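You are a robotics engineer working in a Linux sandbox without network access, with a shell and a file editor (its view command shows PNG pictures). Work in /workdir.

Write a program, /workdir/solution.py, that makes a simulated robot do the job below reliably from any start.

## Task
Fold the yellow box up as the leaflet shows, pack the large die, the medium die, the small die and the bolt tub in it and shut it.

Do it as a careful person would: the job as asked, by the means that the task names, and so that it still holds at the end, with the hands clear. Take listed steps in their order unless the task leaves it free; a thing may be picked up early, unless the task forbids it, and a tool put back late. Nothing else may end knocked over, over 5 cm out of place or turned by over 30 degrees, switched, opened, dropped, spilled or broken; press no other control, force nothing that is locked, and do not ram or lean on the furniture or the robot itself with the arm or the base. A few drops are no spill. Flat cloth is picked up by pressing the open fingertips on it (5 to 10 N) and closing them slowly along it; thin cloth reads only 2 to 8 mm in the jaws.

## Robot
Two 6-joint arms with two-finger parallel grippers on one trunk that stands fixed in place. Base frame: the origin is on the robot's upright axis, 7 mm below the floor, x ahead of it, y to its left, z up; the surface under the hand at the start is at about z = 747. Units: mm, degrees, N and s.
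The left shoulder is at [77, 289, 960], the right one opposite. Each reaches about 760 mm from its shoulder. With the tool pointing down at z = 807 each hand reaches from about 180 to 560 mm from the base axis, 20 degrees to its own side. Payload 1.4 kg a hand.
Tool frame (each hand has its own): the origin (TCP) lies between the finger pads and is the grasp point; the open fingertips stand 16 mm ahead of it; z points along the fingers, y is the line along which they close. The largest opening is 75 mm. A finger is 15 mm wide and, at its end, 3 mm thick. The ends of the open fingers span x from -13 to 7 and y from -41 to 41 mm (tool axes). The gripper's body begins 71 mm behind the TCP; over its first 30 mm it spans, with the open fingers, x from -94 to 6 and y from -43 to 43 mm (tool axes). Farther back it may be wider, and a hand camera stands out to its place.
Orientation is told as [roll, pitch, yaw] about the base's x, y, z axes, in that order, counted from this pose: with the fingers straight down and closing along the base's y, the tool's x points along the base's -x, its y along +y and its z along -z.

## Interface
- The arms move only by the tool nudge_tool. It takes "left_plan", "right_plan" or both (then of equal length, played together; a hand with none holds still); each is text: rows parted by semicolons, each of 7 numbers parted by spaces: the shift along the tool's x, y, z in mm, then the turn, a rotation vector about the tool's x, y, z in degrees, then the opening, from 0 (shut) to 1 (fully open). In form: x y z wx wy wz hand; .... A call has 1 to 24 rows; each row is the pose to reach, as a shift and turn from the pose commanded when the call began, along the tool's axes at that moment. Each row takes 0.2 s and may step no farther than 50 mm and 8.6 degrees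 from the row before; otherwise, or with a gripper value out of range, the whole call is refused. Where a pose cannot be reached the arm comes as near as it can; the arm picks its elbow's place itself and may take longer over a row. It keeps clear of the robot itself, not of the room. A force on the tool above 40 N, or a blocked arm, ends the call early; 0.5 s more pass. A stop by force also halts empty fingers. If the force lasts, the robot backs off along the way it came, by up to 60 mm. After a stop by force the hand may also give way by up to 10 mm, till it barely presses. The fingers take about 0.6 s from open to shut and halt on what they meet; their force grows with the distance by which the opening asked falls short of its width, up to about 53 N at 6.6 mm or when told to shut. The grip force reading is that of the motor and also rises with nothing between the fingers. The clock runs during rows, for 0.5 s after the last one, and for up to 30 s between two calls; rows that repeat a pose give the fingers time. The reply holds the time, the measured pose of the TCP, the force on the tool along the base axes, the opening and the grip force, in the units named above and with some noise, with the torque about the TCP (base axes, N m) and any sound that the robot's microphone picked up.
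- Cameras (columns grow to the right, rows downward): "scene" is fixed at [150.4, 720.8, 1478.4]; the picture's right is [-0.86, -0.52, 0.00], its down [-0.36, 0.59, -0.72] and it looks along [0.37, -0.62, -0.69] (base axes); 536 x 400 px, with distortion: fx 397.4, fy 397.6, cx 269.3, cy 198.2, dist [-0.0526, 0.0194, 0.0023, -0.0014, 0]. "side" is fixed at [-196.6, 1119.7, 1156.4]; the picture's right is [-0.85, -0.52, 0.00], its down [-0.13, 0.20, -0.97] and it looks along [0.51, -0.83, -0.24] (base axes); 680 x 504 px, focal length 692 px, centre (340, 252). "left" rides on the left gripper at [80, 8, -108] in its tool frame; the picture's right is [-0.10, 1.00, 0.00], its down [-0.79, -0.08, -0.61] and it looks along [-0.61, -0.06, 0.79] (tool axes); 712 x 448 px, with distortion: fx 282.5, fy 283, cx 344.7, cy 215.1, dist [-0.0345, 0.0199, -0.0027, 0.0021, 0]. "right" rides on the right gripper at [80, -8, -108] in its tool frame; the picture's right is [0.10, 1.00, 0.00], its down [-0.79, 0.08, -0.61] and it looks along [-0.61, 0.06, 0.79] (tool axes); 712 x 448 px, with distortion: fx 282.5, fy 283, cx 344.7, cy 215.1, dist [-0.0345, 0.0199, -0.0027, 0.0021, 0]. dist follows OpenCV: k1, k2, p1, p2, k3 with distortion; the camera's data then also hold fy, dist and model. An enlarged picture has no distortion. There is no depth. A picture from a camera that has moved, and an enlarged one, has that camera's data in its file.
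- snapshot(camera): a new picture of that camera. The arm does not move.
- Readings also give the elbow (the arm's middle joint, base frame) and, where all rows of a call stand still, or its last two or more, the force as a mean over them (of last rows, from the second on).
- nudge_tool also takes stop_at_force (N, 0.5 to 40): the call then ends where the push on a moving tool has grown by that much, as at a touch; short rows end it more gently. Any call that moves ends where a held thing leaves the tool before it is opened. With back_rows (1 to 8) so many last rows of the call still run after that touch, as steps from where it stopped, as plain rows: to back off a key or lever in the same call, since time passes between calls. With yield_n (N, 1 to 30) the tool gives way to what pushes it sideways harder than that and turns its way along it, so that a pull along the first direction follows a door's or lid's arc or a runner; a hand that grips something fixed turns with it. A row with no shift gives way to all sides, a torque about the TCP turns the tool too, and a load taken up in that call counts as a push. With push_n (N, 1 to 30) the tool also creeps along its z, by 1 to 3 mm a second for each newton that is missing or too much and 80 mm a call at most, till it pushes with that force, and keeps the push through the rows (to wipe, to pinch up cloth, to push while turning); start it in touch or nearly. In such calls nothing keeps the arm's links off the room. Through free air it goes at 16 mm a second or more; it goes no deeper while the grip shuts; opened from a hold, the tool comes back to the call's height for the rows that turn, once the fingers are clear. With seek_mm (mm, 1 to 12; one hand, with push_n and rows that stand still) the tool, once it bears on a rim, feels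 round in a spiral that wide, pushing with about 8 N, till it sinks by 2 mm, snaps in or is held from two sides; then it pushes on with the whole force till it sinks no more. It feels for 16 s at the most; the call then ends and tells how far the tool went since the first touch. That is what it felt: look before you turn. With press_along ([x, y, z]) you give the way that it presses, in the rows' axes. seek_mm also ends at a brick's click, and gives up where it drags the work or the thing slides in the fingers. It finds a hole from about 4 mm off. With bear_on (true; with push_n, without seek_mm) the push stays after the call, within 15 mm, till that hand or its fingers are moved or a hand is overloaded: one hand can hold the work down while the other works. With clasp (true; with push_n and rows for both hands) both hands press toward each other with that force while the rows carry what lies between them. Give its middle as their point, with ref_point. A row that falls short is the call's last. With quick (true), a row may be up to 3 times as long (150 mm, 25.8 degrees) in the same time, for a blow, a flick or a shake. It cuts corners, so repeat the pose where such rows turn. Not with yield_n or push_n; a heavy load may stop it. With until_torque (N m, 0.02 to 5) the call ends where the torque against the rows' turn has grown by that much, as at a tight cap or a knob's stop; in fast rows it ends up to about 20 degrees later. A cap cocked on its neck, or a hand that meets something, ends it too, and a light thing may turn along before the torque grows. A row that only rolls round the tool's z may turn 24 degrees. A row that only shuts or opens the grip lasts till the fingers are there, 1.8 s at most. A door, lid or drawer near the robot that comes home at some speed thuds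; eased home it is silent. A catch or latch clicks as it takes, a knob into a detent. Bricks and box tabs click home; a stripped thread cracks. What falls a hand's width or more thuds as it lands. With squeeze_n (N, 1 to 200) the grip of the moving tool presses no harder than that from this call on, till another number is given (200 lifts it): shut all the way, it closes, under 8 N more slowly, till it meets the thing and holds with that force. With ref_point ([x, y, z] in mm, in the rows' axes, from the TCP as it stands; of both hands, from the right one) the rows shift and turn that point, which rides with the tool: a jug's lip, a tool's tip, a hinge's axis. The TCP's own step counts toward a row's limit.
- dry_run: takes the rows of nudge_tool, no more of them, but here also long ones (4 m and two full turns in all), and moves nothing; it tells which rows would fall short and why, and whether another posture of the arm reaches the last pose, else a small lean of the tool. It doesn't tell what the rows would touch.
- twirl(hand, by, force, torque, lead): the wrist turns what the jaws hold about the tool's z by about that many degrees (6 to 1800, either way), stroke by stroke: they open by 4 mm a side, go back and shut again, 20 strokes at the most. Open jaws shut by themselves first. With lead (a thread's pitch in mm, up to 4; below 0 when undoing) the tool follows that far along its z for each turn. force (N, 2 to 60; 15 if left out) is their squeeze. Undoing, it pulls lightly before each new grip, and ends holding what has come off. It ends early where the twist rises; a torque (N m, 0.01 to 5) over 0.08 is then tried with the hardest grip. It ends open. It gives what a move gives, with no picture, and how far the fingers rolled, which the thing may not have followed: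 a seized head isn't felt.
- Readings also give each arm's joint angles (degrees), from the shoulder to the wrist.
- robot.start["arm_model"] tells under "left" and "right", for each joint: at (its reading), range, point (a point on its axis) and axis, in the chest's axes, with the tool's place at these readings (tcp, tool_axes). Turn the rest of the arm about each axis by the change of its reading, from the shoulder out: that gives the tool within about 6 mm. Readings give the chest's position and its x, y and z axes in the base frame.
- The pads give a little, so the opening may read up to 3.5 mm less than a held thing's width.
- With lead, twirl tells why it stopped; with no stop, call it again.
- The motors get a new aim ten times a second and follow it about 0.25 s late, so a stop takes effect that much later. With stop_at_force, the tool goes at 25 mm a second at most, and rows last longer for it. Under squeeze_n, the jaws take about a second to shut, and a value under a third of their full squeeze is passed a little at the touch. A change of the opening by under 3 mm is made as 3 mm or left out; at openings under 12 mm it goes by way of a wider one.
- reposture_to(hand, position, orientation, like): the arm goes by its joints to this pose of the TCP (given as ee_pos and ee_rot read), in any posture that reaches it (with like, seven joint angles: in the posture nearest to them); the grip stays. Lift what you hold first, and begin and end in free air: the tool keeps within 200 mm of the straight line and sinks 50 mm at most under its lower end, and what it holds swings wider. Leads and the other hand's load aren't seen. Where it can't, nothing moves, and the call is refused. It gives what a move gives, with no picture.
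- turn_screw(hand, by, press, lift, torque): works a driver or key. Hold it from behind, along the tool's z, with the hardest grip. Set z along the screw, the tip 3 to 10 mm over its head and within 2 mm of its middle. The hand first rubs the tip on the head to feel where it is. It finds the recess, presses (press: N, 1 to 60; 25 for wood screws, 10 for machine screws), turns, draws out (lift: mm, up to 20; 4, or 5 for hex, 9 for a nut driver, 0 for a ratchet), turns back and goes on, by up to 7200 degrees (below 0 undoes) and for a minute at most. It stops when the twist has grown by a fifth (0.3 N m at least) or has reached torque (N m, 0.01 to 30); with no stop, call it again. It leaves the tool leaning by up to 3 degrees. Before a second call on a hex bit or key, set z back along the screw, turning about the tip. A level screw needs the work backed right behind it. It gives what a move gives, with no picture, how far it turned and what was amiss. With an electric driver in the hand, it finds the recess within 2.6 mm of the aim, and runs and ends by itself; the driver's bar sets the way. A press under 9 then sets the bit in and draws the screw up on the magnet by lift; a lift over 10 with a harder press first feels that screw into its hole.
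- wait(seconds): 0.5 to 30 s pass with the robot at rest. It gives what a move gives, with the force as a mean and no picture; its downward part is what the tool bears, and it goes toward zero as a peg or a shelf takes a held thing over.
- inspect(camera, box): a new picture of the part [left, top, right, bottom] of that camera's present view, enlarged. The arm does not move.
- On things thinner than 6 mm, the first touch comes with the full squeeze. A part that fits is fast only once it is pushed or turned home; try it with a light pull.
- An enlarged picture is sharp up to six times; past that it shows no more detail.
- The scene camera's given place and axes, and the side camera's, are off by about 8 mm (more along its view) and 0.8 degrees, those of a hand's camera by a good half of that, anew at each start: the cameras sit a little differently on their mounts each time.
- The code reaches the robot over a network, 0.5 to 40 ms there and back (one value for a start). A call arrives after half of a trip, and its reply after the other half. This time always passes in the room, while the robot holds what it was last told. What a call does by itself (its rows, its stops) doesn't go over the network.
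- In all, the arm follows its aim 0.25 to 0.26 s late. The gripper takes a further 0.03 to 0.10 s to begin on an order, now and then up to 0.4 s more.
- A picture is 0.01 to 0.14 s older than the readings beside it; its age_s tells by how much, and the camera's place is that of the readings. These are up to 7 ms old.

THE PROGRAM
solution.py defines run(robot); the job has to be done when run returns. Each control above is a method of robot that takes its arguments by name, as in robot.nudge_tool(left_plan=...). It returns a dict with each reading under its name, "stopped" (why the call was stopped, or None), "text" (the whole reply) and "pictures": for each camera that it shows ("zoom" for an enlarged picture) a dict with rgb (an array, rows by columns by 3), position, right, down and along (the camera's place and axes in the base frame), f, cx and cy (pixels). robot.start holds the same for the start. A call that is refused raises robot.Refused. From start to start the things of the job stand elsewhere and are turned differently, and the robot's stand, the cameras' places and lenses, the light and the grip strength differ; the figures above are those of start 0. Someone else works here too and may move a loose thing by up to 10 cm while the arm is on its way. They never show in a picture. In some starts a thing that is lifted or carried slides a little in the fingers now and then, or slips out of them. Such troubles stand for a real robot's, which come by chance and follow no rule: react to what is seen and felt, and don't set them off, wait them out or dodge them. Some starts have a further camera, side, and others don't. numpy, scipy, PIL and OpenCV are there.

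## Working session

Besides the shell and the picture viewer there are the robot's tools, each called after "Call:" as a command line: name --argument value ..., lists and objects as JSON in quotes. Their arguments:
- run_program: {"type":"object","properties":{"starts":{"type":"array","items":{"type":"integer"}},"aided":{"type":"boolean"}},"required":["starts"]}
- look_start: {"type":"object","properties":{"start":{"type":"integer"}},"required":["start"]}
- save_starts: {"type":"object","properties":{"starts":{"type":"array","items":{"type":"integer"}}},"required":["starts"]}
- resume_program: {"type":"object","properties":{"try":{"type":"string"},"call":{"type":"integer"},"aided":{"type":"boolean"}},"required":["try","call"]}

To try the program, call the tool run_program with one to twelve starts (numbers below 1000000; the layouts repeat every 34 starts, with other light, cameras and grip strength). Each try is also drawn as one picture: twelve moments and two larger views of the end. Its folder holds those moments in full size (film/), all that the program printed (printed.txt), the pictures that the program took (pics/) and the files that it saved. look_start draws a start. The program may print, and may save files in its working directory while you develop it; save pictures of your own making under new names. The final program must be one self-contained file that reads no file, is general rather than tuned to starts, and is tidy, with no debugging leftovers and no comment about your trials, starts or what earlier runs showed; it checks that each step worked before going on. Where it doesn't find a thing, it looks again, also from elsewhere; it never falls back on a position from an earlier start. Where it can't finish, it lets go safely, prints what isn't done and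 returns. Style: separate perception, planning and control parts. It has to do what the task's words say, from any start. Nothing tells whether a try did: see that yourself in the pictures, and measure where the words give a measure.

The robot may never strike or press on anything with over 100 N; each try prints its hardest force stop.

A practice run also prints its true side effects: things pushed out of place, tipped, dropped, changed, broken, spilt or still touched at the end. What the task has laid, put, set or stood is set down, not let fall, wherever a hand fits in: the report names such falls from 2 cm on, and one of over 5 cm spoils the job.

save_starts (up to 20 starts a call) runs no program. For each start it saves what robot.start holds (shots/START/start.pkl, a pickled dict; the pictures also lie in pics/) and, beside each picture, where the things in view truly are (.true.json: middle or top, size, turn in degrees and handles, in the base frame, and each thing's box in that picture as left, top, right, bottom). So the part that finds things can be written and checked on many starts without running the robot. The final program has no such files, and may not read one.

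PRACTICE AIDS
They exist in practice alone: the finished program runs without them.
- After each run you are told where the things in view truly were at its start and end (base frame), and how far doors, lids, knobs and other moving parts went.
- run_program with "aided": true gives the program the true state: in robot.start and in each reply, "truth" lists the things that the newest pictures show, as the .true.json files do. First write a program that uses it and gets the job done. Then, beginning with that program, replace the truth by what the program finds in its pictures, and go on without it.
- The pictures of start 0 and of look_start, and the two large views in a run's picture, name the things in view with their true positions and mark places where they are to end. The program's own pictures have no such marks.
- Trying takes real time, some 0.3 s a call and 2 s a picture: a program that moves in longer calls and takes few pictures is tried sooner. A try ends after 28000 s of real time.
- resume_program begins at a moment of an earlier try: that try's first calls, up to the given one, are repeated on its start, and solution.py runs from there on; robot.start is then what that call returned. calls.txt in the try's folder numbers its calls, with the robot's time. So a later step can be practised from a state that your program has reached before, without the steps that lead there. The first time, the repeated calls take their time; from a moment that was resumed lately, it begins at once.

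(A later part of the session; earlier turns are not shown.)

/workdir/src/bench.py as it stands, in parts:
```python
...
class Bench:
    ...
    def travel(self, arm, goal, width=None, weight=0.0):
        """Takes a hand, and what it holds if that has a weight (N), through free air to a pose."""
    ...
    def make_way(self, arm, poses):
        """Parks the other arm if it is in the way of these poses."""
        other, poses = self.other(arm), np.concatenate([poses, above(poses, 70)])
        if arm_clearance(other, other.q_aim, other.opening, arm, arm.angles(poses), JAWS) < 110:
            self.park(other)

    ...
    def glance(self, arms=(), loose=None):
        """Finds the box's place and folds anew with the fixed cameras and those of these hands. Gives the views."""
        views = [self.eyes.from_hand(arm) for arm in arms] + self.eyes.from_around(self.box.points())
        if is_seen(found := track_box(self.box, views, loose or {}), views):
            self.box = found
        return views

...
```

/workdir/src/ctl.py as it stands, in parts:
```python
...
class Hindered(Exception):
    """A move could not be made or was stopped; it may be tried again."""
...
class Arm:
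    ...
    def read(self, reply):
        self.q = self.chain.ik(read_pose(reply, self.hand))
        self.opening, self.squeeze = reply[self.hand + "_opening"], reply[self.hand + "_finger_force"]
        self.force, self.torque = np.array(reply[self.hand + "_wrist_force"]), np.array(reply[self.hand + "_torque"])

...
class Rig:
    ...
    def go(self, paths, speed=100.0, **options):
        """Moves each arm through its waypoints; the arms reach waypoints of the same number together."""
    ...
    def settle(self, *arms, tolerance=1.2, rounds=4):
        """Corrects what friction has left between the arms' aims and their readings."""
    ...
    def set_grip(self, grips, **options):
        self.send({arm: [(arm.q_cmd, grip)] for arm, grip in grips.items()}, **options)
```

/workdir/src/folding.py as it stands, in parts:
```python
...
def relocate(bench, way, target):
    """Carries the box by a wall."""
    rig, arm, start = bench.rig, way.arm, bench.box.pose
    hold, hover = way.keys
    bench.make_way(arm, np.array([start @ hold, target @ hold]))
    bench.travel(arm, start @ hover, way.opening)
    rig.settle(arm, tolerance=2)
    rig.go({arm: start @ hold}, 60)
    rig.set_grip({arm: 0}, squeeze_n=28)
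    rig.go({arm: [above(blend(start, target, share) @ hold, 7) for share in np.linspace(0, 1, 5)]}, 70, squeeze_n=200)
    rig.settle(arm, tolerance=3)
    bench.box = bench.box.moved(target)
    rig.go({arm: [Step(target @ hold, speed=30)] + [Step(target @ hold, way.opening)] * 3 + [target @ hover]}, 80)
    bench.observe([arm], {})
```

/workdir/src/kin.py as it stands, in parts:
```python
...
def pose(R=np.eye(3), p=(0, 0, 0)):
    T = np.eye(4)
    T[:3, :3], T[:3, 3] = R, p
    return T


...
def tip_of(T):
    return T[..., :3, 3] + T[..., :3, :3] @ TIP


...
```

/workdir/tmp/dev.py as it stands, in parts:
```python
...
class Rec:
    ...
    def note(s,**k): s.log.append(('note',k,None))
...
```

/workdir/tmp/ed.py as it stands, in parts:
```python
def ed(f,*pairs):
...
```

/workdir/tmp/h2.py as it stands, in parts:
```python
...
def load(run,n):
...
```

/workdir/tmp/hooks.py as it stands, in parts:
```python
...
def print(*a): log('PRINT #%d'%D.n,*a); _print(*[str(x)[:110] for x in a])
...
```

```bash
cd /workdir; cat src/job.py; cat src/track.py
```

```text
# ====================================================================================================
# The job: the steps in their order, each checked before the next
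# ====================================================================================================

COST_LIMITS = (7, 15, 40)
SHUT, AJAR = 5.0, 14.0


class Task:
    """One step of the job: the least angles that it has to leave, the plans by which it can be done, and the move that does it.

    The tasks that it needs have to be still in order whenever it is begun."""

    def __init__(self, label, least, plans, act, tries, needs=(), sag=4):
        self.label, self.least, self.plans, self.act, self.tries, self.needs = label, least, plans, act, tries, needs
        self.sag, self.leeway = sag, 0

    def done(self, folds):
        """A crease that has been folded far enough, or as far as it will go, may sag a little."""
        lack = max(angle - folds[name] for name, angle in self.least.items())
        if lack < 0 or not self.tries:
            self.leeway = self.sag if self.tries else 9
        return lack < self.leeway


def folding_stages(bench):
    """The leaflet's steps in their order; the tasks within a stage may be done in any order."""
    arms, rig = bench.rig.arms, bench.rig

    def task(label, least, move, act, tries, needs=()):
        return Task(label, least, lambda folds: [[move]], partial(act, bench), tries, needs)

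    def crease(name, goal, enough, sag=4):
        low, steep = (bending(arms, name, steepest) for steepest in (STEEP, 90))
        act = partial(bend, bench, goal=goal)
        return Task(name, {name: enough}, lambda folds: [[low if folds[name] < STEEP else steep]], act, 18, sag=sag)

    def ear(name, enough):
        return Task(name, {name: enough}, lambda folds: ear_plans(arms, name, folds[name]), partial(turn_ear, bench, name=name), 7)

    front_ears = [ear("near_front_ear", 75), ear("far_front_ear", 75)]
    back_ears = [ear("near_back_ear", 85), ear("far_back_ear", 85)]
    front = task("front", {"front": 25}, front_raising(rig.right), partial(raise_front, delays=iter((1, 4, 7, 10, 13))), 12, front_ears)
    top = task("top", {"roll": 27}, top_creasing(rig.right), crease_top, 4)
    return [
        [crease("near_side", 168, 81), crease("far_side", 168, 81)],
        front_ears + back_ears,
        [front],
        [top],
        [task("roll", {"front": 84, "roll": 165}, front_rolling(rig.right), roll_front, 10, front_ears + [front])],
        [crease("near_wing", 180, 90.5, sag=0), crease("far_wing", 180, 90.5, sag=0), crease("flap", 114, 52)],
        [task("lid", {"back": 14}, lid_lifting(arms), lift_lid, 6, back_ears)],
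        [task("back", {"back": 28}, lid_pushing(rig.left), push_lid_up, 6)],
    ]


def perform(bench, task, way, pin):
    """Does one move, with the other hand pinning the box or out of the way."""
    task.tries -= 1
    if pin is None:
        bench.make_way(way.arm, bench.box.pose @ way.keys)
    else:
        bench.pin(pin)
        bench.glance()
    try:
        task.act(way)
    except Hindered:
        way.cost += 2
        bench.room.setbacks.append(bench.box.pose)
        raise
    bench.room.setbacks.clear()
    bench.unpin()


def bring_in_reach(bench, choices, later=()):
    """Of some tasks, each given by its plans, the number of the easiest with its way and pin, if one is in reach.

    Otherwise the box is shifted or an item cleared out of its way, and None is given."""
    room, arms = bench.room, bench.rig.arms
    options = [(k, *best_start(room, bench.box, plans, arms)) for k, plans in enumerate(choices)]
    *best, cost = min(options, key=lambda option: option[-1])
    for limit in COST_LIMITS:
        if cost < limit:
            return best
        if limit == COST_LIMITS[0]:
            with suppress(GiveUp):
                bench.find()
        if berth := best_berth(room, bench.box, arms, choices, later, limit):
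            return relocate(bench, *berth)
        if (limit > COST_LIMITS[0] or room.setbacks) and (item := item_in_the_way(room, bench.box, arms, choices, limit)):
            return transfer(bench, item, way_aside(bench, item))
    raise GiveUp("the box cannot be brought within reach")


def unsettled(folds):
    """The ranges of the creases that a move may have left anywhere if it was broken off."""
    if folds["back"] > 10:
        return LID_RANGES
    return FRONT_RANGES if folds["front"] > 10 and folds["roll"] < 165 else {}


def persist(bench, step, tries, items_shown=True):
    """Repeats a step till it tells that nothing is left to do; after a hindrance the hands let go and all is looked at anew."""
    hindered = False
    for _ in range(tries):
        try:
            if hindered:
                bench.let_go()
                bench.examine(unsettled(bench.box.folds))
            if hindered and items_shown:
                bench.find()
            hindered = False
            if step():
                return True
        except (Hindered, bench.rig.robot.Refused) as trouble:
            print("Trying again:", trouble)
            hindered = True
    return False


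def fold_next(bench, stage, later):
    """Does one move for the easiest open task of a stage; tells whether the cameras show none to be open.

    At the stage's end, the creases that may not sag are measured afresh."""
    if len(stage) > 1 and all(task.done(bench.box.folds) for task in stage):
        bench.examine({name: (angle - 30, angle + 22) for task in stage if not task.sag for name, angle in task.least.items()})
    folds = bench.box.folds
    left = [task for task in stage if not task.done(folds)]
    if undone := [need for task in left for need in task.needs if not need.done(folds)]:
        left, later = undone, left + later
    for task in left:
        if not task.tries:
            raise GiveUp(f"the {task.label} does not fold")
    if left and (easiest := bring_in_reach(bench, *([task.plans(folds) for task in tasks] for tasks in (left, later)))):
        perform(bench, left[easiest[0]], *easiest[1:])
    return not left


@cache
def last_moves(rig):
    return [lid_lowering(rig.left), flap_tucking(rig.right)] + [stowing(rig.right, corner) for corner in CORNERS]


def pack_next(bench):
    """Packs the first item that is not in the box; tells whether all have been seen in it, and a last look shows none outside."""
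    left = [item for item in bench.room.items if not is_packed(bench.box, item)]
    if len(left) == len(bench.room.items) and not bring_in_reach(bench, [[last_moves(bench.rig)]]):
        return False
    if left:
        pack(bench, left[0])
    else:
        with suppress(GiveUp):
            bench.find()
    bench.observe([bench.rig.right], {})
    return not left and all(is_packed(bench.box, item) for item in bench.room.items)


def shut_next(bench):
    """Shuts the lid unless the cameras show it shut, and tells whether they do. One that is just ajar is only pressed."""
    if lid_gap(bench.box) > SHUT:
        lowering, tucking = (best_way(bench.room, bench.box, move, bench.rig.arms)[0] for move in last_moves(bench.rig)[:2])
        if lid_gap(bench.box) > AJAR:
            shut_lid(bench, lowering, tucking)
        else:
            bench.travel(lowering.arm, on_lid(lowering.hinge.on(bench.box), 90, 62, 100, -35).T, 0)
            press_home(bench, lowering)
    return lid_gap(bench.box) <= SHUT


def lid_gap(box):
    """By how many degrees the lid is short of shut."""
    return max(180 - box.folds["back"] - box.folds["lid"], 75 - box.folds["back"])


def fold_box(bench):
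    bench.survey()
    stages = folding_stages(bench)
    for k, stage in enumerate(stages):
        if not persist(bench, partial(fold_next, bench, stage, sum(stages[k + 1:], [])), 12 + 18 * len(stage)):
            raise GiveUp("the hands do not get on with the " + " or the ".join(task.label for task in stage))


def pack_box(bench):
    if not persist(bench, partial(pack_next, bench), 26):
        raise GiveUp("not all the items are seen in the box")


def shut_box(bench):
    if not persist(bench, partial(shut_next, bench), 6, items_shown=False):
        raise GiveUp("the lid does not stay shut")


def run(robot):
    bench = Bench(robot)
    left = {"folding the box": fold_box, "packing the box": pack_box, "shutting the box": shut_box}
    try:
        for name in list(left):
            left[name](bench)
            del left[name]
        print("The box is folded, packed and shut.")
    except (GiveUp, Hindered, robot.Refused, ValueError) as trouble:
        print(f"Not done: {', '.join(left)} ({trouble})")
        with suppress(robot.Refused):
            bench.let_go()
    for arm in bench.rig.arms:
        with suppress(Hindered, robot.Refused):
            bench.park(arm)
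CARRIES = np.array([[crease in lineage(name) for crease in NAMES] for name in NAMES])
EDGE_CONTRAST, SURPRISE, BOX_SEEN, BOX_SURE = 20.0, 10.0, 0.25, 0.52
FOLD_RANGES = ([{name: (-3, 112)} for name in ("near_side", "far_side")] + [{"front": (-3, 93), "top": (-5, 185)}]
               + [{name: (-30, 118)} for name in NAMES if name.endswith("ear")] + [{"back": (-3, 93), "lid": (-15, 100)}]
               + [{name: (-3, 112)} for name in ("near_wing", "far_wing", "flap")])
LOCKED = ["front", "top", "inner", "near_side", "far_side", "near_front_ear", "far_front_ear"]
SPRUNG_SHAPES = ({"front": 50, "top": 40, "inner": 60}, {"front": 48, "top": 35, "inner": 25},
                 {"back": 58, "lid": 50, "flap": 58}, {"back": 58, "lid": 50, "flap": 0}, {"back": 22, "lid": 55}, {"back": 38, "lid": 85})


def card_met(frames, eye, targets):
    """For rays from the eye through targets, how far (mm) past the target each panel is met; infinite where it isn't."""
    R, p = frames[:, :3, :3], frames[:, None, :3, 3]
    start, way = (eye - p) @ R, (targets - eye) @ R
    share = (CARD / 2 - start[..., 2]) / np.where(np.abs(way[..., 2]) < 1e-6, 1e-6, way[..., 2])
    met = panel_at(start[..., :2] + share[..., None] * way[..., :2]) == np.arange(len(frames))[:, None]
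    return np.where(met & (share > 0), (share - 1) * np.linalg.norm(targets - eye, axis=1), np.inf).T


class Edges:
    """The rims of the named panels that a view ought to show, and how far off (mm) it shows an edge for each."""

    def __init__(self, view, box, names, reach):
        frames, eye = np.array(list(box.panels.values())), view.pose[:3, 3]
        folds = np.abs([box.folds[name] for name in NAMES])
        chosen = np.isin(RIM_PANEL, [NAMES.index(name) for name in names])
        chosen &= (RIM_BEYOND < 0) | (folds[np.maximum(RIM_PANEL, RIM_BEYOND)] > 25)
        panel, cut = RIM_PANEL[chosen], RIM_BEYOND[chosen] < 0
        R = frames[panel, :3, :3]
        points, outward, face = turned(R, RIM_POINT[chosen]) + frames[panel, :3, 3], turned(R, RIM_NORMAL[chosen]), R[..., 2]
        sight = unit(eye - points)
        facing = (sight * face).sum(1)
        points = points + face * np.sign(facing)[:, None] * CARD / 2
        across = unit(np.cross(sight, np.cross(outward, face))) * np.sign(facing)[:, None]
        own = np.eye(len(NAMES), dtype=bool)[panel]
        covered = ((card_met(frames, eye, points) < 0) & ~own).any(1)
        backed = (np.isfinite(card_met(frames, eye, points + 2.5 * across)) & ~own).any(1)
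        shown = view.sees(points) & view.sees(points + 3 * across) & ~covered & (np.abs(facing) > 0.08) & (cut | ~backed)
        self.panel, self.points, self.across, self.backed = panel[shown], points[shown], across[shown], backed[shown]
        self.measure(view, reach)

    def measure(self, view, reach):
        pixels = view.project(self.points)
        per_mm = view.project(self.points + self.across) - pixels
        self.grain = np.maximum(1 / (np.linalg.norm(per_mm, axis=1) + 1e-6), 0.6)
        steps = np.linspace(-reach, reach, 2 * int(np.clip(2.5 * reach, 4, 30)) + 1)
        inner, outer = (sample(view.smooth, pixels[:, None] + per_mm[:, None] * (steps + s * self.grain[:, None])[..., None])
                        for s in (-1.3, 1.3))
        darkening = (inner[..., 1] - outer[..., 1]) * (yellowness(inner) > 35)
        drop = np.maximum(yellowness(inner) - yellowness(outer), 0.45 * darkening)
        shading = 0.8 * np.abs(darkening) * (yellowness(outer) > 35)
        contrast = np.where(self.backed[:, None], np.maximum(drop, shading), drop)
        k, rows = (contrast * (1 - 0.3 * (steps / reach) ** 2))[:, 1:-1].argmax(1) + 1, np.arange(len(pixels))
        a, b, c = (contrast[rows, k + i] for i in (-1, 0, 1))
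        self.offset = steps[k] + (steps[1] - steps[0]) * np.clip(0.5 * (a - c) / np.minimum(a - 2 * b + c, -1e-6), -1, 1)
        self.found = b > EDGE_CONTRAST
        self.strength = np.clip(b / EDGE_CONTRAST - 0.5, 0, 1)

    def score(self):
        """Rims that are shown count for this shape of the box, missing ones against it."""
        return (self.strength - np.where(self.backed, 0.3, 0.5)).sum()


def edge_rows(edges, box, view):
    """How the edges move with the box's shift and turn and its folds, and with the camera's turn and shift."""
    frames = box.panels
    axes = np.array([frames[name][:3, :3] @ [*PANELS[name][2], 0] for name in NAMES])
    pivots = np.array([apply(frames[name], [*PANELS[name][1], CARD / 2]) for name in NAMES])
    axes[0] = [0, 0, 1]
    turns = (np.cross(axes, edges.points[:, None] - pivots) * edges.across[:, None]).sum(-1) * CARRIES[edges.panel]
    camera = np.c_[np.radians(np.cross(edges.points - view.pose[:3, 3], edges.across)), edges.across]
    return np.c_[edges.across[:, :2], np.radians(turns)], -camera


def fit_box(box, views, reaches, place_spread, fold_spread, names=NAMES):
    """Fits the box, and the views' poses within their spread, to the edges. Gives it and the doubt about each fold."""
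    spread = np.concatenate([np.array([1, 1, 0.3]) * place_spread, [fold_spread.get(name, 0.01) for name in NAMES[1:]]]
                            + [view.spread for view in views])
    total, count = np.zeros(len(spread)), len(NAMES) + 2
    for reach in reaches:
        rows, offsets, grains = [], [], []
        for k, view in enumerate(views):
            edges = Edges(view, box, names, reach)
            row = np.zeros((len(edges.points), len(spread)))
            row[:, :count], row[:, count + 6 * k:count + 6 * k + 6] = edge_rows(edges, box, view)
            used = edges.found & ((reach < 5) | ~edges.backed)
            rows.append(row[used]), offsets.append(edges.offset[used]), grains.append(edges.grain[used])
        J, offset, grain = np.vstack(rows), np.concatenate(offsets), np.concatenate(grains)
        step = np.zeros(len(spread))
        for scale in (0.6, 0.3, 0.2, 0.2):
            weight = 1 / (1 + ((offset - J @ step) / (scale * reach + 0.2 * grain)) ** 2) / (2.5 * grain + 0.2 * reach) ** 2
            H = (J.T * weight) @ J + np.diag(spread ** -2.0)
            step = np.linalg.solve(H, (J.T * weight) @ offset - total / spread ** 2)
        total += step
        box = Box(level_pose(*(box.pose[:3, 3] + [*step[:2], 0]), yaw_of(box.pose) + step[2]),
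                  {name: box.folds[name] + change for name, change in zip(NAMES[1:], step[3:])})
        for view, change in zip(views, step[count:].reshape(-1, 6)):
            view.pose = pose(nudged(change)[:3, :3] @ view.pose[:3, :3], view.pose[:3, 3] + change[3:])
    return box, dict(zip(NAMES, np.sqrt(np.diag(np.linalg.inv(H)))[2:]))


def agreement(box, views, names=NAMES):
    """The share of the box's outline that the views show where it ought to be, and the number of such points."""
    edges = [Edges(view, box, names, 3.0) for view in views]
    good = np.concatenate([(e.found & (np.abs(e.offset) < 0.7 + 0.6 * e.grain))[~e.backed] for e in edges])
    return good.sum() / max(len(good), 1), good.sum()


def is_seen(box, views, least=BOX_SEEN):
    return agreement(box, views)[0] > least


def search_place(box, views, span=130.0, turn=45.0):
    """The place near its last one at which most of the box falls on yellow."""
    body = apply(inv(box.pose), box.points())[::17]
    shifts = np.array(list(product(np.linspace(-span, span, 27), np.linspace(-span, span, 27), [0]))) + box.pose[:3, 3]
    masks = [cv2.GaussianBlur((yellowness(view.smooth) > card_threshold(view)).astype(np.float32), (0, 0), 2) for view in views]
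    best = (-np.inf, box)
    for yaw in yaw_of(box.pose) + np.linspace(-turn, turn, 19):
        points = body @ rot("z", yaw).T + shifts[:, None]
        score = sum(np.where(view.sees(points), sample(mask, view.project(points)), 0.75).sum(1) for view, mask in zip(views, masks))
        if score.max() > best[0]:
            best = (score.max(), box.moved(level_pose(*shifts[score.argmax()], yaw)))
    return best[1]


def likeness(box, views, names):
    return sum(Edges(view, box, names, 1.6).score() for view in views)


def search_fold(box, views, name, low, high, apart=()):
    """The box with one crease at the angle that the views bear out best. The front wall's top counts as one with the next."""
    names = NAMES if name == "lid" else [panel for panel in carried_by(name) if panel not in apart]
    angles = np.arange(low, high + 1, 2.5)
    if name == "top":
        name, tops = "roll", np.clip(np.outer((0.1, 0.5, 0.75, 0.97), angles), angles - 125, 95)
        shapes = [{"top": top, "inner": angle - top} for row in tops for top, angle in zip(row, angles)]
    else:
        shapes = [{name: angle} for angle in angles]
    return max(map(box.folded, shapes), key=lambda b: likeness(b, views, names) - 0.05 * abs(b.folds[name] - box.folds[name]))


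def search_folds(box, views, loose):
    """The box fitted to the views after a search through the range of each loose crease."""
    for name, (low, high) in loose.items():
        later = [crease for crease in loose if name in lineage(crease)[1:]]
        box = search_fold(box, views, name, low, high, carried_by(*later))
    locked = LOCKED if box.folds["roll"] > 165 else []
    return fit_box(box, views, (4.5, 3, 2, 1.5), 3, {name: 15 if name in loose else 0.1 if name in locked else 4 for name in NAMES})[0]


def is_missing(box, views, name):
    """Whether the views lack much of the rim that they ought to show of a panel."""
    shown = np.concatenate([Edges(view, box, ["inner" if name == "top" else name], 1.6).strength for view in views])
    return shown.sum() < max(0.6 * len(shown), 10)


def track_box(box, views, loose):
    """Follows the box from its expected state; loose gives the range of each crease that may be far from that.

    Where that fits badly, it is also tried sprung open and at other places."""
    steady = [name for name in NAMES if name not in carried_by(*loose)]
    shapes = [box] + [box.folded(shape) for shape in SPRUNG_SHAPES if set(list(shape)[:2]) <= set(loose)]
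    fits = []
    for strayed, shape in [(0, box), *product((1, 2), shapes)]:
        tried = [copy(view) for view in views]
        fit = search_place(shape, views) if strayed > 1 else shape
        fit = fit_box(fit, tried, *(((14, 9, 6, 4, 2.5), 15) if strayed else ((4, 2.5), 3)), {}, steady)[0]
        if shape is not box:
            fit = fit_box(fit, tried, (14, 9, 6), 3, dict.fromkeys(carried_by(*loose), 8))[0]
        fit = search_folds(fit, tried, loose if shape is box else {})
        fits.append((likeness(fit, tried, NAMES) - SURPRISE * strayed / 2, fit, tried))
        if max(agreement(*fit[1:])[0] for fit in fits) > (0.92 if not strayed else 0.55 if shape is shapes[-1] else 0.8):
            break
    _, fit, tried = max(fits, key=lambda fit: fit[0])
    views[:] = tried
    return fit


def review_folds(box, views, settled):
    """The box with any crease, but for the settled ones, put right that the views clearly show at quite another angle."""
    for ranges in (ranges for ranges in FOLD_RANGES if not ranges.keys() & settled):
        other = search_folds(box, [copy(view) for view in views], ranges)
        change = max(abs(other.folds[name] - box.folds[name]) for name in (name.replace("top", "roll") for name in ranges))
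        if (change > (25 if "top" in ranges and box.folds["roll"] > 160 else 3) and not is_missing(other, views, list(ranges)[-1])
                and likeness(other, views, NAMES) > likeness(box, views, NAMES) + SURPRISE):
            box = other
    return box
```

```bash
cd /workdir; cat src/packing.py; sed -n 95,215p src/ctl.py
```

```text
LID_RANGES = {"back": (10, 92), "lid": (-10, 98)}
LID_HOLD = 82.0


def take_up(bench, item, way):
    """Finds an item close by, grips it and lifts it. Gives the pose in which it was gripped."""
    rig, arm, grip = bench.rig, way.arm, way.keys[0]
    bench.make_way(arm, way.keys)
    bench.travel(arm, grip @ APPROACH, way.opening)
    rig.settle(arm, tolerance=3)
    seen_at, likeness = sight(item, bench.eyes.from_hand(arm), bench.box)
    if likeness < ITEM_SEEN or np.linalg.norm(seen_at - item.place) > 22:
        raise Hindered(f"the {item.name} is not where it was")
    grip = min((pose(p=seen_at - item.place) @ grip @ pose(p=(0, 0, -short)) for short in range(5)), key=lambda T: max(arm.solve(T)[1], 1))
    rig.go({arm: [grip @ APPROACH, grip @ pose(p=(0, 0, -10))]}, 60)
    rig.settle(arm, tolerance=2)
    rig.go({arm: grip}, 40)
    rig.set_grip({arm: 0}, squeeze_n=25 if item.lidded else 45)
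    check_hold(arm, item)
    item.place = None
    rig.go({arm: Step(arm.pose_at(raised(arm, grip, bench.room.level + 50)), force=(0, 0, item.weight))}, 80)
    return grip


def check_hold(arm, item):
    if not item.radius < arm.opening < 2 * item.radius + 3 or arm.squeeze < 10:
        raise Hindered(f"the hand does not hold the {item.name}, or not that alone")


def set_down(bench, arm, item, release, place):
    """Carries the held item to a place, stands it there and looks whether it does stand."""
    rig = bench.rig
    check_hold(arm, item)
    bench.travel(arm, above(release, OVER_WALL), weight=item.weight)
    rig.settle(arm, tolerance=2)
    check_hold(arm, item)
    rig.go({arm: [Step(above(release, 8), force=(0, 0, item.weight)), Step(release, force=(0, 0, -3), speed=15)]}, 50)
    check_hold(arm, item)
    rig.go({arm: [Step(release, arm.opening + 12)] * 3 + [above(release, OVER_WALL)]}, 70, squeeze_n=200)
    rig.set_grip({arm: 1})
    item.place, likeness, _ = pinpoint(item, place, [bench.eyes.from_hand(arm)], bench.box)
    if likeness < ITEM_SEEN:
        bench.find()


def transfer(bench, item, way):
    """Takes an item to another place; if it does not get there, it is stood back where it was."""
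    if way.cost > OUT_OF_REACH:
        raise GiveUp(f"the {item.name} is out of reach")
    origin, grip = item.place, None
    try:
        grip = take_up(bench, item, way)
        set_down(bench, way.arm, item, way.keys[1], way.place)
        item.shifts += 1
    except Hindered:
        item.failures.append(way)
        if grip is not None:
            set_down(bench, way.arm, item, grip, origin)
        raise


def way_aside(bench, item):
    """The way to stand an item on a free part of the table that is easy to reach."""
    return best_transfer(bench.room, bench.box, bench.rig.arms, item, free_places(bench.room, bench.box, bench.rig.right, item))


def is_packed(box, item):
    return panel_at(apply(inv(box.pose), item.place[None])[:, :2])[0] == 0


def pack(bench, item):
    """Puts an item into a free corner of the box; one that stands too far off is first brought nearer."""
    way = best_transfer(bench.room, bench.box, bench.rig.arms, item, free_corners(bench.room, bench.box, item))
    if way.cost > 12 and item.shifts < 3 and (aside := way_aside(bench, item)).cost < way.cost - 6:
        way = aside
    transfer(bench, item, way)


def on_flap(hinge, lid, flap, along, deeper=0.0, force=(0, 0)):
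    """The waypoint, seen from the front wall's crease, with shut fingers on the flap of the lowered lid."""
    place = [-2 * FLOOR_HALF - deeper, WALL] + LID * ray(90 - lid) + along * ray(90 - lid - flap)
    return hinge.step(np.maximum(place, (-np.inf, WALL + 8)), -40, 0, force=force)


def is_past(front, arm):
    """Whether the fingers have got in over the front wall, so that the flap has not caught on it."""
    return front.place_of(arm)[0][0] < -2 * TOP


def tuck_flap(bench, lowering, tucking, deeper):
    """One hand pushes the flap in and the other lowers the lid. Tells whether that sank so far that the flap must be inside."""
    rig, upper, lower = bench.rig, lowering.arm, tucking.arm
    bench.glance([lower], {"lid": (50, 77)})
    hinge, front = lowering.hinge.on(bench.box), tucking.hinge.on(bench.box)
    lid, flap = bench.box.folds["back"] + bench.box.folds["lid"] - 90, min(bench.box.folds["flap"], 60)
    if lid > 70:
        rig.go({upper: on_lid(hinge, 90, lid, LID_HOLD, -35, (-1, -2))}, 30)
    misread = hinge.place_of(upper)[0][1] - under_lid(90, lid, LID_HOLD)[1]
    rig.go({lower: on_flap(front, lid, flap - 28, 36)})
    rig.settle(lower, tolerance=2)
    rig.go({lower: [on_flap(front, lid, angle, along, more, 2 * ray(-lid - angle))
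                    for angle, along, more in np.linspace((flap, 32, 0), (113, 35, deeper), 5)]}, 30)
    bench.note("tucked", lower)
    if not is_past(front, lower):
        rig.go({upper: on_lid(hinge, 90, 56, LID_HOLD, -35), lower: on_flap(front, 60, 115, 35, deeper, (-2, 1))}, 30)
    for press in (5, 9) if is_past(front, lower) else ():
        rig.go({upper: on_lid(hinge, 90, 80, LID_HOLD, -35, (-1, -press)),
                lower: on_flap(front, 80, 108, 15, deeper, (-2, -press / 4))}, 20)
        bench.note("lowered", upper)
        if hinge.place_of(upper)[0][1] - np.clip(misread, -5, 4) < under_lid(90, 78, LID_HOLD)[1]:
            return True
    rig.go({upper: on_lid(hinge, 90, 61, LID_HOLD, -35),
            lower: [on_flap(front, 61, *place) for place in ((113, 20, deeper), (70, 34), (flap - 28, 65))]}, 30)
    return False


def shut_lid(bench, lowering, tucking):
    """One hand lowers the lid, the other tucks its flap in behind the front wall, and the first presses it home."""
    rig, upper, lower = bench.rig, lowering.arm, tucking.arm
    bench.make_way(upper, bench.box.pose @ lowering.keys)
    _, lid, along = raise_back_wall(bench, lowering, 92)
    hinge = lowering.hinge.on(bench.box)
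    rig.go({upper: [on_lid(hinge, 90, *stage, -35) for stage in np.linspace((lid, along), (64, LID_HOLD), 6)[1:]]}, 50)
    rig.settle(upper, tolerance=2)
    bench.box = bench.box.folded({"back": 90, "lid": 64, "flap": min(bench.box.folds["flap"], 60)})
    bench.travel(lower, on_flap(tucking.hinge.on(bench.box), 64, bench.box.folds["flap"] - 28, 65).T, 0)
    if not any(tuck_flap(bench, lowering, tucking, deeper) for deeper in (6, 11, 16)):
        raise Hindered("the flap does not go in")
    rig.go({lower: [tucking.hinge.on(bench.box).hand(place, -40) for place in ((8, 64), (60, 100))]}, 50)
    press_home(bench, lowering)


def press_home(bench, lowering):
    """Presses the lid down, lets go, and looks after a while whether it has stayed there."""
    rig, arm, hinge = bench.rig, lowering.arm, lowering.hinge.on(bench.box)
    rig.go({arm: on_lid(hinge, 90, 90, 100, -35, (0, -4))}, 30)
    for press in (8, 13, 18):
        rig.go({arm: on_lid(hinge, 90, 92, 100, -35, (0, -press))}, 30)
        bench.note("home", arm)
        if hinge.place_of(arm)[0][1] < WALL + 1:
            break
    rig.go({arm: [on_lid(hinge, 90, angle, 100, -35) for angle in (90, 70, 50, 20)]}, 50)
    bench.box = bench.box.folded({"back": 88, "lid": 91, "flap": 88, "near_wing": 92, "far_wing": 92})
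    rig.take(rig.robot.wait(seconds=5))
    bench.observe(rig.arms, LID_RANGES)
        self.left, self.right = self.arms = Arm(robot.start, "left"), Arm(robot.start, "right")
        self.heard = ""

    def take(self, reply):
        for arm in self.arms:
            arm.read(reply)
        self.heard += str(reply.get("heard") or "")
        return reply

    @property
    def clicked(self):
        """Whether both tabs have been heard to go home."""
        return self.heard.count("click") > 1

    def anchor(self, arm, q=None):
        """Commands an absolute pose, so that the command is known exactly."""
        q = arm.q if q is None else q
        T = arm.chain.fk(q)
        angles = Rotation.from_matrix(T[:3, :3] @ TOOL_DOWN).as_euler("xyz", degrees=True)
        self.take(self.robot.reposture_to(hand=arm.hand, position=[float(v) for v in T[:3, 3]],
                                          orientation=[float(v) for v in angles]))
        arm.q_cmd, arm.q_aim, arm.lead, arm.anchored = q.copy(), arm.q.copy(), np.zeros(6), True

    def send(self, rows, **options):
        """Plays rows of (motor command, opening) for each arm, in as few calls as can be."""
        held = {arm: (arm.q_cmd, arm.grip) for arm in self.arms}
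        while any(rows.values()):
            origins = {arm: arm.chain.fk(arm.q_cmd) for arm in rows}
            plans, played = {arm: [] for arm in rows}, []
            previous = {arm: arm.q_cmd for arm in rows}
            for k in range(len(next(iter(rows.values())))):
                gaps = [gap(arm.chain.fk(previous[arm]), arm.chain.fk(steps[k][0])) for arm, steps in rows.items()]
                parts = int(max(max(d / 45, a / 8) for d, a in gaps)) + 1
                if len(played) + parts > 24:
                    break
                played += [k] * parts
                for arm, steps in rows.items():
                    for i in range(1, parts + 1):
                        D = inv(origins[arm]) @ arm.chain.fk(previous[arm] + (steps[k][0] - previous[arm]) * i / parts)
                        numbers = [*D[:3, 3], *np.degrees(rotvec(D[:3, :3])), steps[k][1]]
                        plans[arm].append(" ".join("%.3f" % v for v in numbers))
                    previous[arm] = steps[k][0]
            reply = self.take(self.robot.nudge_tool(**{arm.hand + "_plan": ";".join(p) for arm, p in plans.items()}, **options))
            stopped = reply["stopped"] or ""
            short = " ".join(f"{key} {value}" for key, value in reply.items() if "out of reach" in key)
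            row = re.search(r"row (\d+)", stopped or short)
            last = played[min(int(row.group(1)), len(played)) - 1] if row else played[-1]
            for arm, steps in rows.items():
                arm.q_cmd, arm.grip = ([(arm.q_cmd, arm.grip)] + steps)[last + (not short)]
            rows = {arm: steps[last + (not stopped):] for arm, steps in rows.items()}
            if stopped or short:
                self.heed(stopped, short)
                count = max(map(len, rows.values()))
                rows = {arm: rows.get(arm, [held[arm]] * count) for arm in self.arms}

    def heed(self, stopped, short):
        """Keeps the commands in step with a call that was stopped or fell short; only the jaws' slip alarm is passed over."""
        halted = short or "left the tool" not in stopped
        for arm in self.arms:
            arm.anchored = False
            if stopped:
                arm.q_cmd = arm.q.copy()
            if halted:
                arm.q_aim, arm.load = arm.q.copy(), np.zeros(6)
        if halted:
            raise Hindered(stopped or short)

    def go(self, paths, speed=100.0, **options):
        """Moves each arm through its waypoints; the arms reach waypoints of the same number together."""
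        paths = {arm: [s if isinstance(s, Step) else Step(s) for s in (path if isinstance(path, list) else [path])]
                 for arm, path in paths.items()}
        targets = {arm: [] for arm in paths}
        last = {arm: (arm.aim, arm.q_aim, arm.grip, arm.load) for arm in paths}
        for k in range(max(map(len, paths.values()))):
            goals = {arm: path[min(k, len(path) - 1)] for arm, path in paths.items()}
            gaps = [(*gap(last[arm][0], goal.T), np.linalg.norm((goal.load - last[arm][3])[:3])) for arm, goal in goals.items()]
            pace = min(goal.speed or speed for goal in goals.values())
            swing = max(np.abs(arm.solve(goal.T)[0] - last[arm][1])[:4].max() for arm, goal in goals.items())
            count = int(np.ceil(max(max(d / min(0.2 * pace, 32), max(a, swing) / min(0.06 * pace, 6.5), f / 4, 0.1) for d, a, f in gaps)))
            for arm, goal in goals.items():
                T, q, grip, load = last[arm]
                new_grip = grip if goal.width is None else float(np.clip(goal.width / JAWS, 0, 1))
                for s in np.arange(1, count + 1) / count:
                    q, miss = arm.solve(blend(T, goal.T, s))
                    if miss > 6:
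                        raise Hindered(f"the {arm.hand} hand falls {miss:.0f} mm short of its path")
                    targets[arm].append((q, grip + s * (new_grip - grip), load + s * (goal.load - load)))
                last[arm] = (goal.T, q, new_grip, goal.load)
        self.play(targets, **options)

    def play(self, targets, **options):
        """Plays rows of (motor angles, opening, load), with the sluggish wrist joints led a little."""
        rows = {}
        for arm, steps in targets.items():
            steps = steps + steps[-1:]
            angles = np.array([arm.q_aim] + [step[0] for step in steps + steps[-1:]])
            ahead = (angles[2:] - angles[:-2]) / 2 * WRIST_DELAY
            rows[arm] = [(arm.command(q, load, lead), grip) for (q, grip, load), lead in zip(steps, ahead)]
        self.send(rows, **options)

    def settle(self, *arms, tolerance=1.2, rounds=4):
        """Corrects what friction has left between the arms' aims and their readings."""
        for corrected in range(rounds):
            rows = {}
            for arm in arms:
                distance, angle = gap(arm.pose @ pose(p=TIP), arm.aim @ pose(p=TIP))
                if corrected and distance > max(9, 21 - 6 * corrected):
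                    raise Hindered(f"something is in the {arm.hand} hand's way")
                if distance > tolerance or angle > 0.8 * tolerance:
                    error = arm.q_aim - arm.q
                    lead = np.where(np.abs(error) > [0.08, 0.1, 0.12, 0.2, 0.2, 0.4], np.sign(error), 0)
                    pull = (arm.q_cmd - arm.q) * lead
                    step = 0.75 * error * np.abs(lead) + lead * np.maximum(0.72 * arm.lag - pull, 0)
                    arm.lead = np.where(lead == 0, arm.lead, lead)
                    rows[arm] = [(np.clip(arm.q_cmd + step, arm.chain.low + 0.3, arm.chain.high - 0.3), arm.grip)] * 2
            if not rows:
                return
            self.send(rows)

    def set_grip(self, grips, **options):
        self.send({arm: [(arm.q_cmd, grip)] for arm, grip in grips.items()}, **options)
```

```bash
cd /workdir; cat > tmp/e.py <<'EOF'
exec(open('tmp/ed.py').read())
ed('folding',
'''    """Carries the box by a wall."""
    rig, arm, start = bench.rig, way.arm, bench.box.pose
    hold, hover = way.keys
    bench.make_way(arm, np.array([start @ hold, target @ hold]))
    bench.travel(arm, start @ hover, way.opening)
    rig.settle(arm, tolerance=2)
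    rig.go({arm: start @ hold}, 60)
    rig.set_grip({arm: 0}, squeeze_n=28)
''',
'''    """Carries the box by a wall, which it first looks at from close by."""
    rig, arm, (hold, hover) = bench.rig, way.arm, way.keys
    bench.make_way(arm, np.array([bench.box.pose @ hold, target @ hold]))
    bench.travel(arm, bench.box.pose @ hover, way.opening)
    bench.glance([arm])
    start = bench.box.pose
    rig.go({arm: start @ hover}, 60)
    rig.settle(arm, tolerance=2)
    rig.go({arm: start @ hold}, 60)
    rig.set_grip({arm: 0}, squeeze_n=28)
    bench.note("gripped", arm)
    if tip_of(arm.pose)[2] > tip_of(arm.aim)[2] + 9:
        raise Hindered("the fingers do not get down astride the wall")
''')
ed('job',
'''def pack_box(bench):
''',
'''def pack_box(bench):
    bench.glance()
''')
EOF
python tmp/e.py; cat tmp/ed.py; grep -n "def tip_of" -A3 src/*.py; grep -n "def note" -A25 tmp/hooks.py; grep -n "relocate" tmp/hooks.py; cat tmp/h2.py; grep -n "carry" runs/163*/dev.txt | wc -l
```

```text
def ed(f,*pairs):
    p=f if '/' in f else f'/workdir/src/{f}.py'; s=open(p).read()
    for a,b in zip(pairs[::2],pairs[1::2]):
        if isinstance(a,tuple):
            i=s.index(a[0]); j=s.index(a[1],i) if a[1] else len(s); s=s[:i]+b+s[j:]
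        else:
            assert s.count(a)==1,(f,a,s.count(a)); s=s.replace(a,b)
    open(p,'w').write(s)
src/kin.py:86:def tip_of(T):
src/kin.py-87-    return T[..., :3, 3] + T[..., :3, :3] @ TIP
src/kin.py-88-
src/kin.py-89-
144:@wrap(None,'relocate')
"""h2.py RUN call: loads a checkpoint as bench b (offline)"""
exec(open('/workdir/tmp/lib.py').read()); import zlib,time
def load(run,n):
    d=pickle.load(open(glob.glob(f'/workdir/runs/{run}/dev.pkl')[0],'rb')); S=pickle.loads(zlib.decompress(d['states'][n])); st=S['start']
    for p in st['pictures'].values(): p['rgb']=np.zeros(p['rgb'],np.uint8)
    b=Bench(type('R',(),dict(start=st)))
    for a,x in zip(b.rig.arms,S['arms']): x.pop('chain'); a.__dict__.update(x)
    b.room=Room(*S['room'][0]); b.room.items=[Item(n) for n in ITEM_PROFILES]
    for i,x in zip(b.room.items,S['room'][1]): i.place=x['place']
    b.box=Box(*S['box']); b.rests=S['rests']; b.eyes.corrections=S['corr']; return b,d
58
```

```bash
cd /workdir; sed -n 60,175p tmp/hooks.py | cut -c1-230; cat tmp/ca.py
```

```text
    log('  examined#%d'%D.n,fs(b.folds,[n for n in NAMES if abs(b.folds[n])>3]),*(['WAS',fs(box.folds,c)] if c else [])); return box if CHEAT else b
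@wrap(Bench,'examine')
def _(old,self,*a,**k): D.fresh.clear(); return old(self,*a,**k)
@wrap(Rig,'settle')
def _(old,self,*arms,**k):
    a=arms[0]; E=[]; dist=lambda:E.append(round(float(gap(a.pose@pose(p=TIP),a.aim@pose(p=TIP))[0]),1)); dist(); send=self.send
    self.send=lambda *x,**y:(send(*x,**y),dist())
    try: old(self,*arms,**k)
    finally:
        del self.send
        if max(E[1:]+[0])>5.5: log('   settle#%d'%D.n,a.hand[0],E)
@wrap(Bench,'glance')
def _(old,self,*a,**k): D.fresh.clear(); return old(self,*a,**k)
def _note(self,tag,arm):
    s='   %s#%d tip %s dev %s op %.1f'%(tag,D.n,tip_of(inv(self.box.pose)@arm.pose),tip_of(inv(self.box.pose)@arm.pose)-tip_of(inv(self.box.pose)@arm.aim),arm.opening)
    if D.truth and NOTES:
        D.fresh.clear(); self.eyes.from_room(list(self.eyes.corrections)[-1],self.box.points()); F=true_box().folds
        s+=' '+fs(F,[n for n in NAMES if n in D.fresh and abs(F[n]-self.box.folds[n])>2 and not('ear' in n and abs(F[n]-90)<2)])
    log(s)
Bench.note=_note
@wrap(None,'calibrate_arms')
def _(old,*a): r=old(*a); D.res=r[1]; return r
@wrap(None,'calibrate_mount')
def _(old,arm,v): r=old(arm,v); log('mount',arm.hand,r,arm.mount[:3,3]-arm.stated_mount[:3,3]); return r
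def checkpoint(b):
    room=(D.room,[dict(place=i.place) for i in b.room.items])
    D.states[D.n]=zlib.compress(pickle.dumps(dict(arms=[dict(a.__dict__,chain=None) for a in b.rig.arms],room=room,box=(b.box.pose,b.box.folds),rests=b.rests,corr=b.eyes.corrections,gains=b.eyes.gains,M=D.M,truth=D.truth,start=D.s
@wrap(Room,'__init__')
def _(old,r,*a): D.room=a; old(r,*a)
@wrap(None,'map_room')
def _(old,views,box):
    D.obs.append(dict(survey=[vdata(v) for v in views],pose=box.pose,truth=deepcopy(D.truth))); D.level=box.pose[2,3]
    if D.truth: D.M=np.eye(4); D.M=box.pose@inv(true_box().pose)
    return old(views,box)
def ierr(i,p): return '%.0f'%np.linalg.norm(apply(D.M,D.truth[i.name]['centre'])[:2]-p[:2])+('T%s'%D.truth[i.name]['tilt'] if D.truth[i.name].get('tilt',0)>5 else '') if i.name in D.truth else '(%.0f,%.0f)'%tuple(p[:2])
@wrap(None,'find_items')
def _(old,items,places,views,box):
    D.finding=True; r=old(items,places,views,box); D.finding=False
    D.obs.append(dict(n=D.n,items=[i.name for i in items],views=[vdata(v) for v in views],pose=box.pose,folds=box.folds,truth=deepcopy(D.truth)))
    log('   find#%d'%D.n,len(views),[i.name[0]+ierr(i,p) for i,p in r.items()]); return r
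@wrap(None,'pinpoint')
def _(old,i,near,views,box):
    r=old(i,near,views,box)
    if not getattr(D,'finding',0):
        D.obs.append(dict(n=D.n,items=[i.name],near=near,views=[vdata(v) for v in views],pose=box.pose,folds=box.folds,truth=deepcopy(D.truth)))
        log('   spot#%d %s shift %s like %.2f err'%(D.n,i.name,(r[0]-near)[:2],r[1]),ierr(i,r[0]))
    return r
@wrap(None,'sight')
def _(old,i,view,box):
    D.finding=True; r=old(i,view,box); D.finding=False
    D.obs.append(dict(n=D.n,items=[i.name],near=i.place,views=[vdata(view)],pose=box.pose,folds=box.folds,truth=deepcopy(D.truth)))
    log('   spot#%d %s shift %s like %.2f err'%(D.n,i.name,r[0]-i.place,r[1]),ierr(i,r[0])); return r
@wrap(None,'transfer')
def _(old,b,i,w): log('   move#%d %s %s (%.0f,%.0f)>(%.0f,%.0f) tilt %d cost %.0f'%(D.n,i.name[0],w.arm.hand[0].upper(),*i.place[:2],*w.place[:2],np.degrees(np.arccos(min(1,-w.keys[0][2,2])))+.5,w.cost)); return old(b,i,w)
@wrap(Bench,'survey')
def _(old,b):
    if STATE:
        for a,d in zip(b.rig.arms,STATE['arms']): d.pop('chain'); a.__dict__.update(d)
        r=STATE['room']
        if isinstance(r,dict): r=((r['level'],r['inset']>0,r['fixtures']),[dict(place=np.r_[d['place'],r['level']]) for d in r['items']])
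        b.room=Room(*r[0]); b.room.items=[Item(n) for n in ITEM_PROFILES]
        for i,d in zip(b.room.items,r[1]): i.place=d['place']
        b.box=Box(*STATE['box']); b.rests=STATE['rests']; b.eyes.corrections=STATE['corr']; b.eyes.gains=STATE.get('gains',b.eyes.gains); D.M=STATE['M']; D.level=b.room.level
        b.glance(); return
    old(b)
    log('survey #%d t=%.0f wall %.0f'%(D.n,D.t,time.time()-D.t0),len(D.res),'rms',np.sqrt(((D.res*[1.5,1.5,1.5,.35,.35,.35])**2).mean(0)),list(b.eyes.corrections),b.box.pose[:3,3],'%.0f'%yaw_of(b.box.pose))
@wrap(None,'fold_next')
def _(old,b,stage,later):
    if STATE and STATE.get('left',99)<len(later): return True
    D.left=len(later); checkpoint(b)
    if any(t.label==STOP for t in stage): raise SystemError('dev stop')
    return old(b,stage,later)
for _n in('pack_next','shut_next'):
    @wrap(None,_n)
    def _(old,b,_n=_n):
        if STATE and STATE.get('left',99)==-2 and _n[0]=='p': return True
        D.left=-1-(_n[0]=='s'); checkpoint(b); log('#%d t=%.0f %s -'%(D.n,D.t,_n[:4]))
        if STOP==_n[:4]: raise SystemError('dev stop')
        return old(b)
@wrap(None,'perform')
def _(old,b,task,way,pin):
    h=getattr(way,'hinge',None)
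    log('#%d t=%.0f/%.0f %s %s'%(D.n,D.t,time.time()-D.t0,task.label,way.arm.hand[0]),(h.along,h.flip,h.slant) if h else (way.flip,way.lead,way.goal),'' if pin is None else 'pin %s tilt %.0f'%(tip_of(pin.keys[0])[:2],np.degrees(np
    return old(b,task,way,pin)
@wrap(None,'relocate')
def _(old,b,way,T): log('#%d t=%.0f %s %s to (%.0f,%.0f,%.0f)'%(D.n,D.t,'carry',way.arm.hand[0],*T[:2,3],yaw_of(T))); return old(b,way,T)
@wrap(None,'run')
def _(old,robot):
    global STATE
    R=Rec(robot); STATE=BLOB and pickle.loads(zlib.decompress(base64.b64decode(BLOB[min(BLOB,key=lambda k:abs(k[0]-robot.start['t']) if 't' in robot.start else min(abs(x-sum(p['position'])) for x in k[1] for p in robot.start['pict
    if STATE:
        if BUMP and STATE['left']>=5: STATE['left']+=BUMP
        R.start=deepcopy(STATE['start']); D.n=STATE['n']; D.truth=STATE['truth'] if CHEAT else {}
        for p in R.start['pictures'].values(): p['rgb']=np.zeros(p['rgb'],np.uint8)
    if DROP and not STATE and int(abs(sum(R.start['pictures']['scene']['position']))*10)%2: R.start=dict(R.start,pictures={c:p for c,p in R.start['pictures'].items() if c!='side'})
    D.start=dict(R.start,pictures={c:dict(p,rgb=p['rgb'].shape) for c,p in R.start['pictures'].items()})
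    try: old(R)
    except SystemError: pass
    except Exception: log(traceback.format_exc()[-900:]); _print('CRASH',traceback.format_exc()[-300:])
    finally:
        log('END #%d t=%.0f wall %.0f'%(D.n,D.t,time.time()-D.t0)); pickle.dump(dict(obs=D.obs,states=D.states,calls=D.calls,M=D.M),open('dev.pkl','wb'))
"""ca.py FULLRUN from to hand: readings"""
import sys,pickle,numpy as np
d=pickle.load(open(f'runs/{sys.argv[1]}/dev.pkl','rb')); h=sys.argv[4]; I=lambda v:[int(round(x)) for x in v]
for n,k,r in d['calls']:
    if int(sys.argv[2])<=n<=int(sys.argv[3]) and h+'_ee_pos' in r and k[0] in 'nrw': print(n,k[:3],I(r[h+'_ee_pos']),I(np.array(r[h+'_joint angles'])[[0,1,3,4,5,6]]),I(r[h+'_wrist_force']),r[h+'_opening'],*[(x+str(r[x]))[:130] for x in r if 'reach' in x],(r['stopped'] or '')[:60])
```

```bash
cd /workdir; cat > tmp/gd.py <<'EOF'
exec(open('/workdir/tmp/h2.py').read())
import re,os
out=[]
for r in sorted(glob.glob('runs/16[23]_*')):
    run=os.path.basename(r); L=[l for l in open(r+'/dev.txt') if ' carry ' in l]
    if not L: continue
    d=pickle.load(open(r+'/dev.pkl','rb')); b,d=load(run,min(d['states']))
    for l in L:
        n=int(l.split()[0][1:]); a=b.rig.left if l.split()[3]=='l' else b.rig.right
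        seen=False
        for m,k,rep in d['calls']:
            if n<m<n+14 and a.hand+'_opening' in rep:
                o=rep[a.hand+'_opening']
                if abs(o-35)<4: seen=True
                if seen and o<15:
                    a.read(rep); out.append((round(tip_of(a.pose)[2]-b.box.pose[2,3]-25.5,1),o,run[-3:])); break
out.sort(); print(len(out)); print([float(x[0]) for x in out]); print(out[-6:])
EOF
python tmp/gd.py
```

```text
116
[-5.7, -5.0, -4.8, -4.5, -4.4, -4.4, -4.4, -4.3, -4.3, -4.2, -4.2, -4.2, -4.2, -4.2, -4.1, -4.1, -3.8, -3.7, -3.7, -3.7, -3.7, -3.7, -3.7, -3.7, -3.6, -3.5, -3.5, -3.3, -3.3, -3.3, -3.3, -3.3, -3.3, -3.2, -3.1, -3.0, -3.0, -3.0, -3.0, -3.0, -2.9, -2.9, -2.9, -2.9, -2.9, -2.8, -2.8, -2.8, -2.8, -2.8, -2.7, -2.7, -2.7, -2.7, -2.6, -2.6, -2.6, -2.6, -2.6, -2.5, -2.5, -2.5, -2.5, -2.5, -2.5, -2.5, -2.5, -2.5, -2.5, -2.5, -2.5, -2.4, -2.4, -2.4, -2.4, -2.4, -2.3, -2.2, -2.2, -2.2, -2.1, -2.0, -2.0, -1.9, -1.9, -1.9, -1.8, -1.8, -1.8, -1.7, -1.7, -1.6, -1.5, -1.4, -1.4, -1.4, -1.3, -1.2, -1.2, -1.0, -0.9, -0.8, -0.6, -0.6, -0.5, -0.4, -0.3, -0.2, -0.2, -0.2, 0.3, 0.5, 1.2, 2.0, 20.4, 23.3]
[(np.float64(0.3), 2.4, '698'), (np.float64(0.5), 2.0, '700'), (np.float64(1.2), 9.0, '691'), (np.float64(2.0), 2.2, '709'), (np.float64(20.4), 8.0, '706'), (np.float64(23.3), 3.0, '709')]
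```

```bash
cd /workdir; python tmp/mk.py final; python tmp/un.py; cp solution.py tmp/final_164.py; wc -l solution.py; grep -nE "note\(|truth|open\(|pickle" solution.py | head
```

```text
2695 lines
unused def run
['run']
long [] comments ['# ====================================================================================================', '# Models: poses, the arms, the box and the room', '# ====================================================================================================', '# ====================================================================================================', '# Perception: the box, the table and the items in the pictures, and the calibration', '# ====================================================================================================', '# ====================================================================================================', '# Planning: free routes, ways to make each move, and places for the box and the items', '# ====================================================================================================', '# ====================================================================================================', '# Control: the soft arms, and the moves that fold, pack and shut the box', '# ====================================================================================================', '# ====================================================================================================', '# The job: the steps in their order, each checked before the next', '# ===================================================================================================='] prints 3
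2695 solution.py
```

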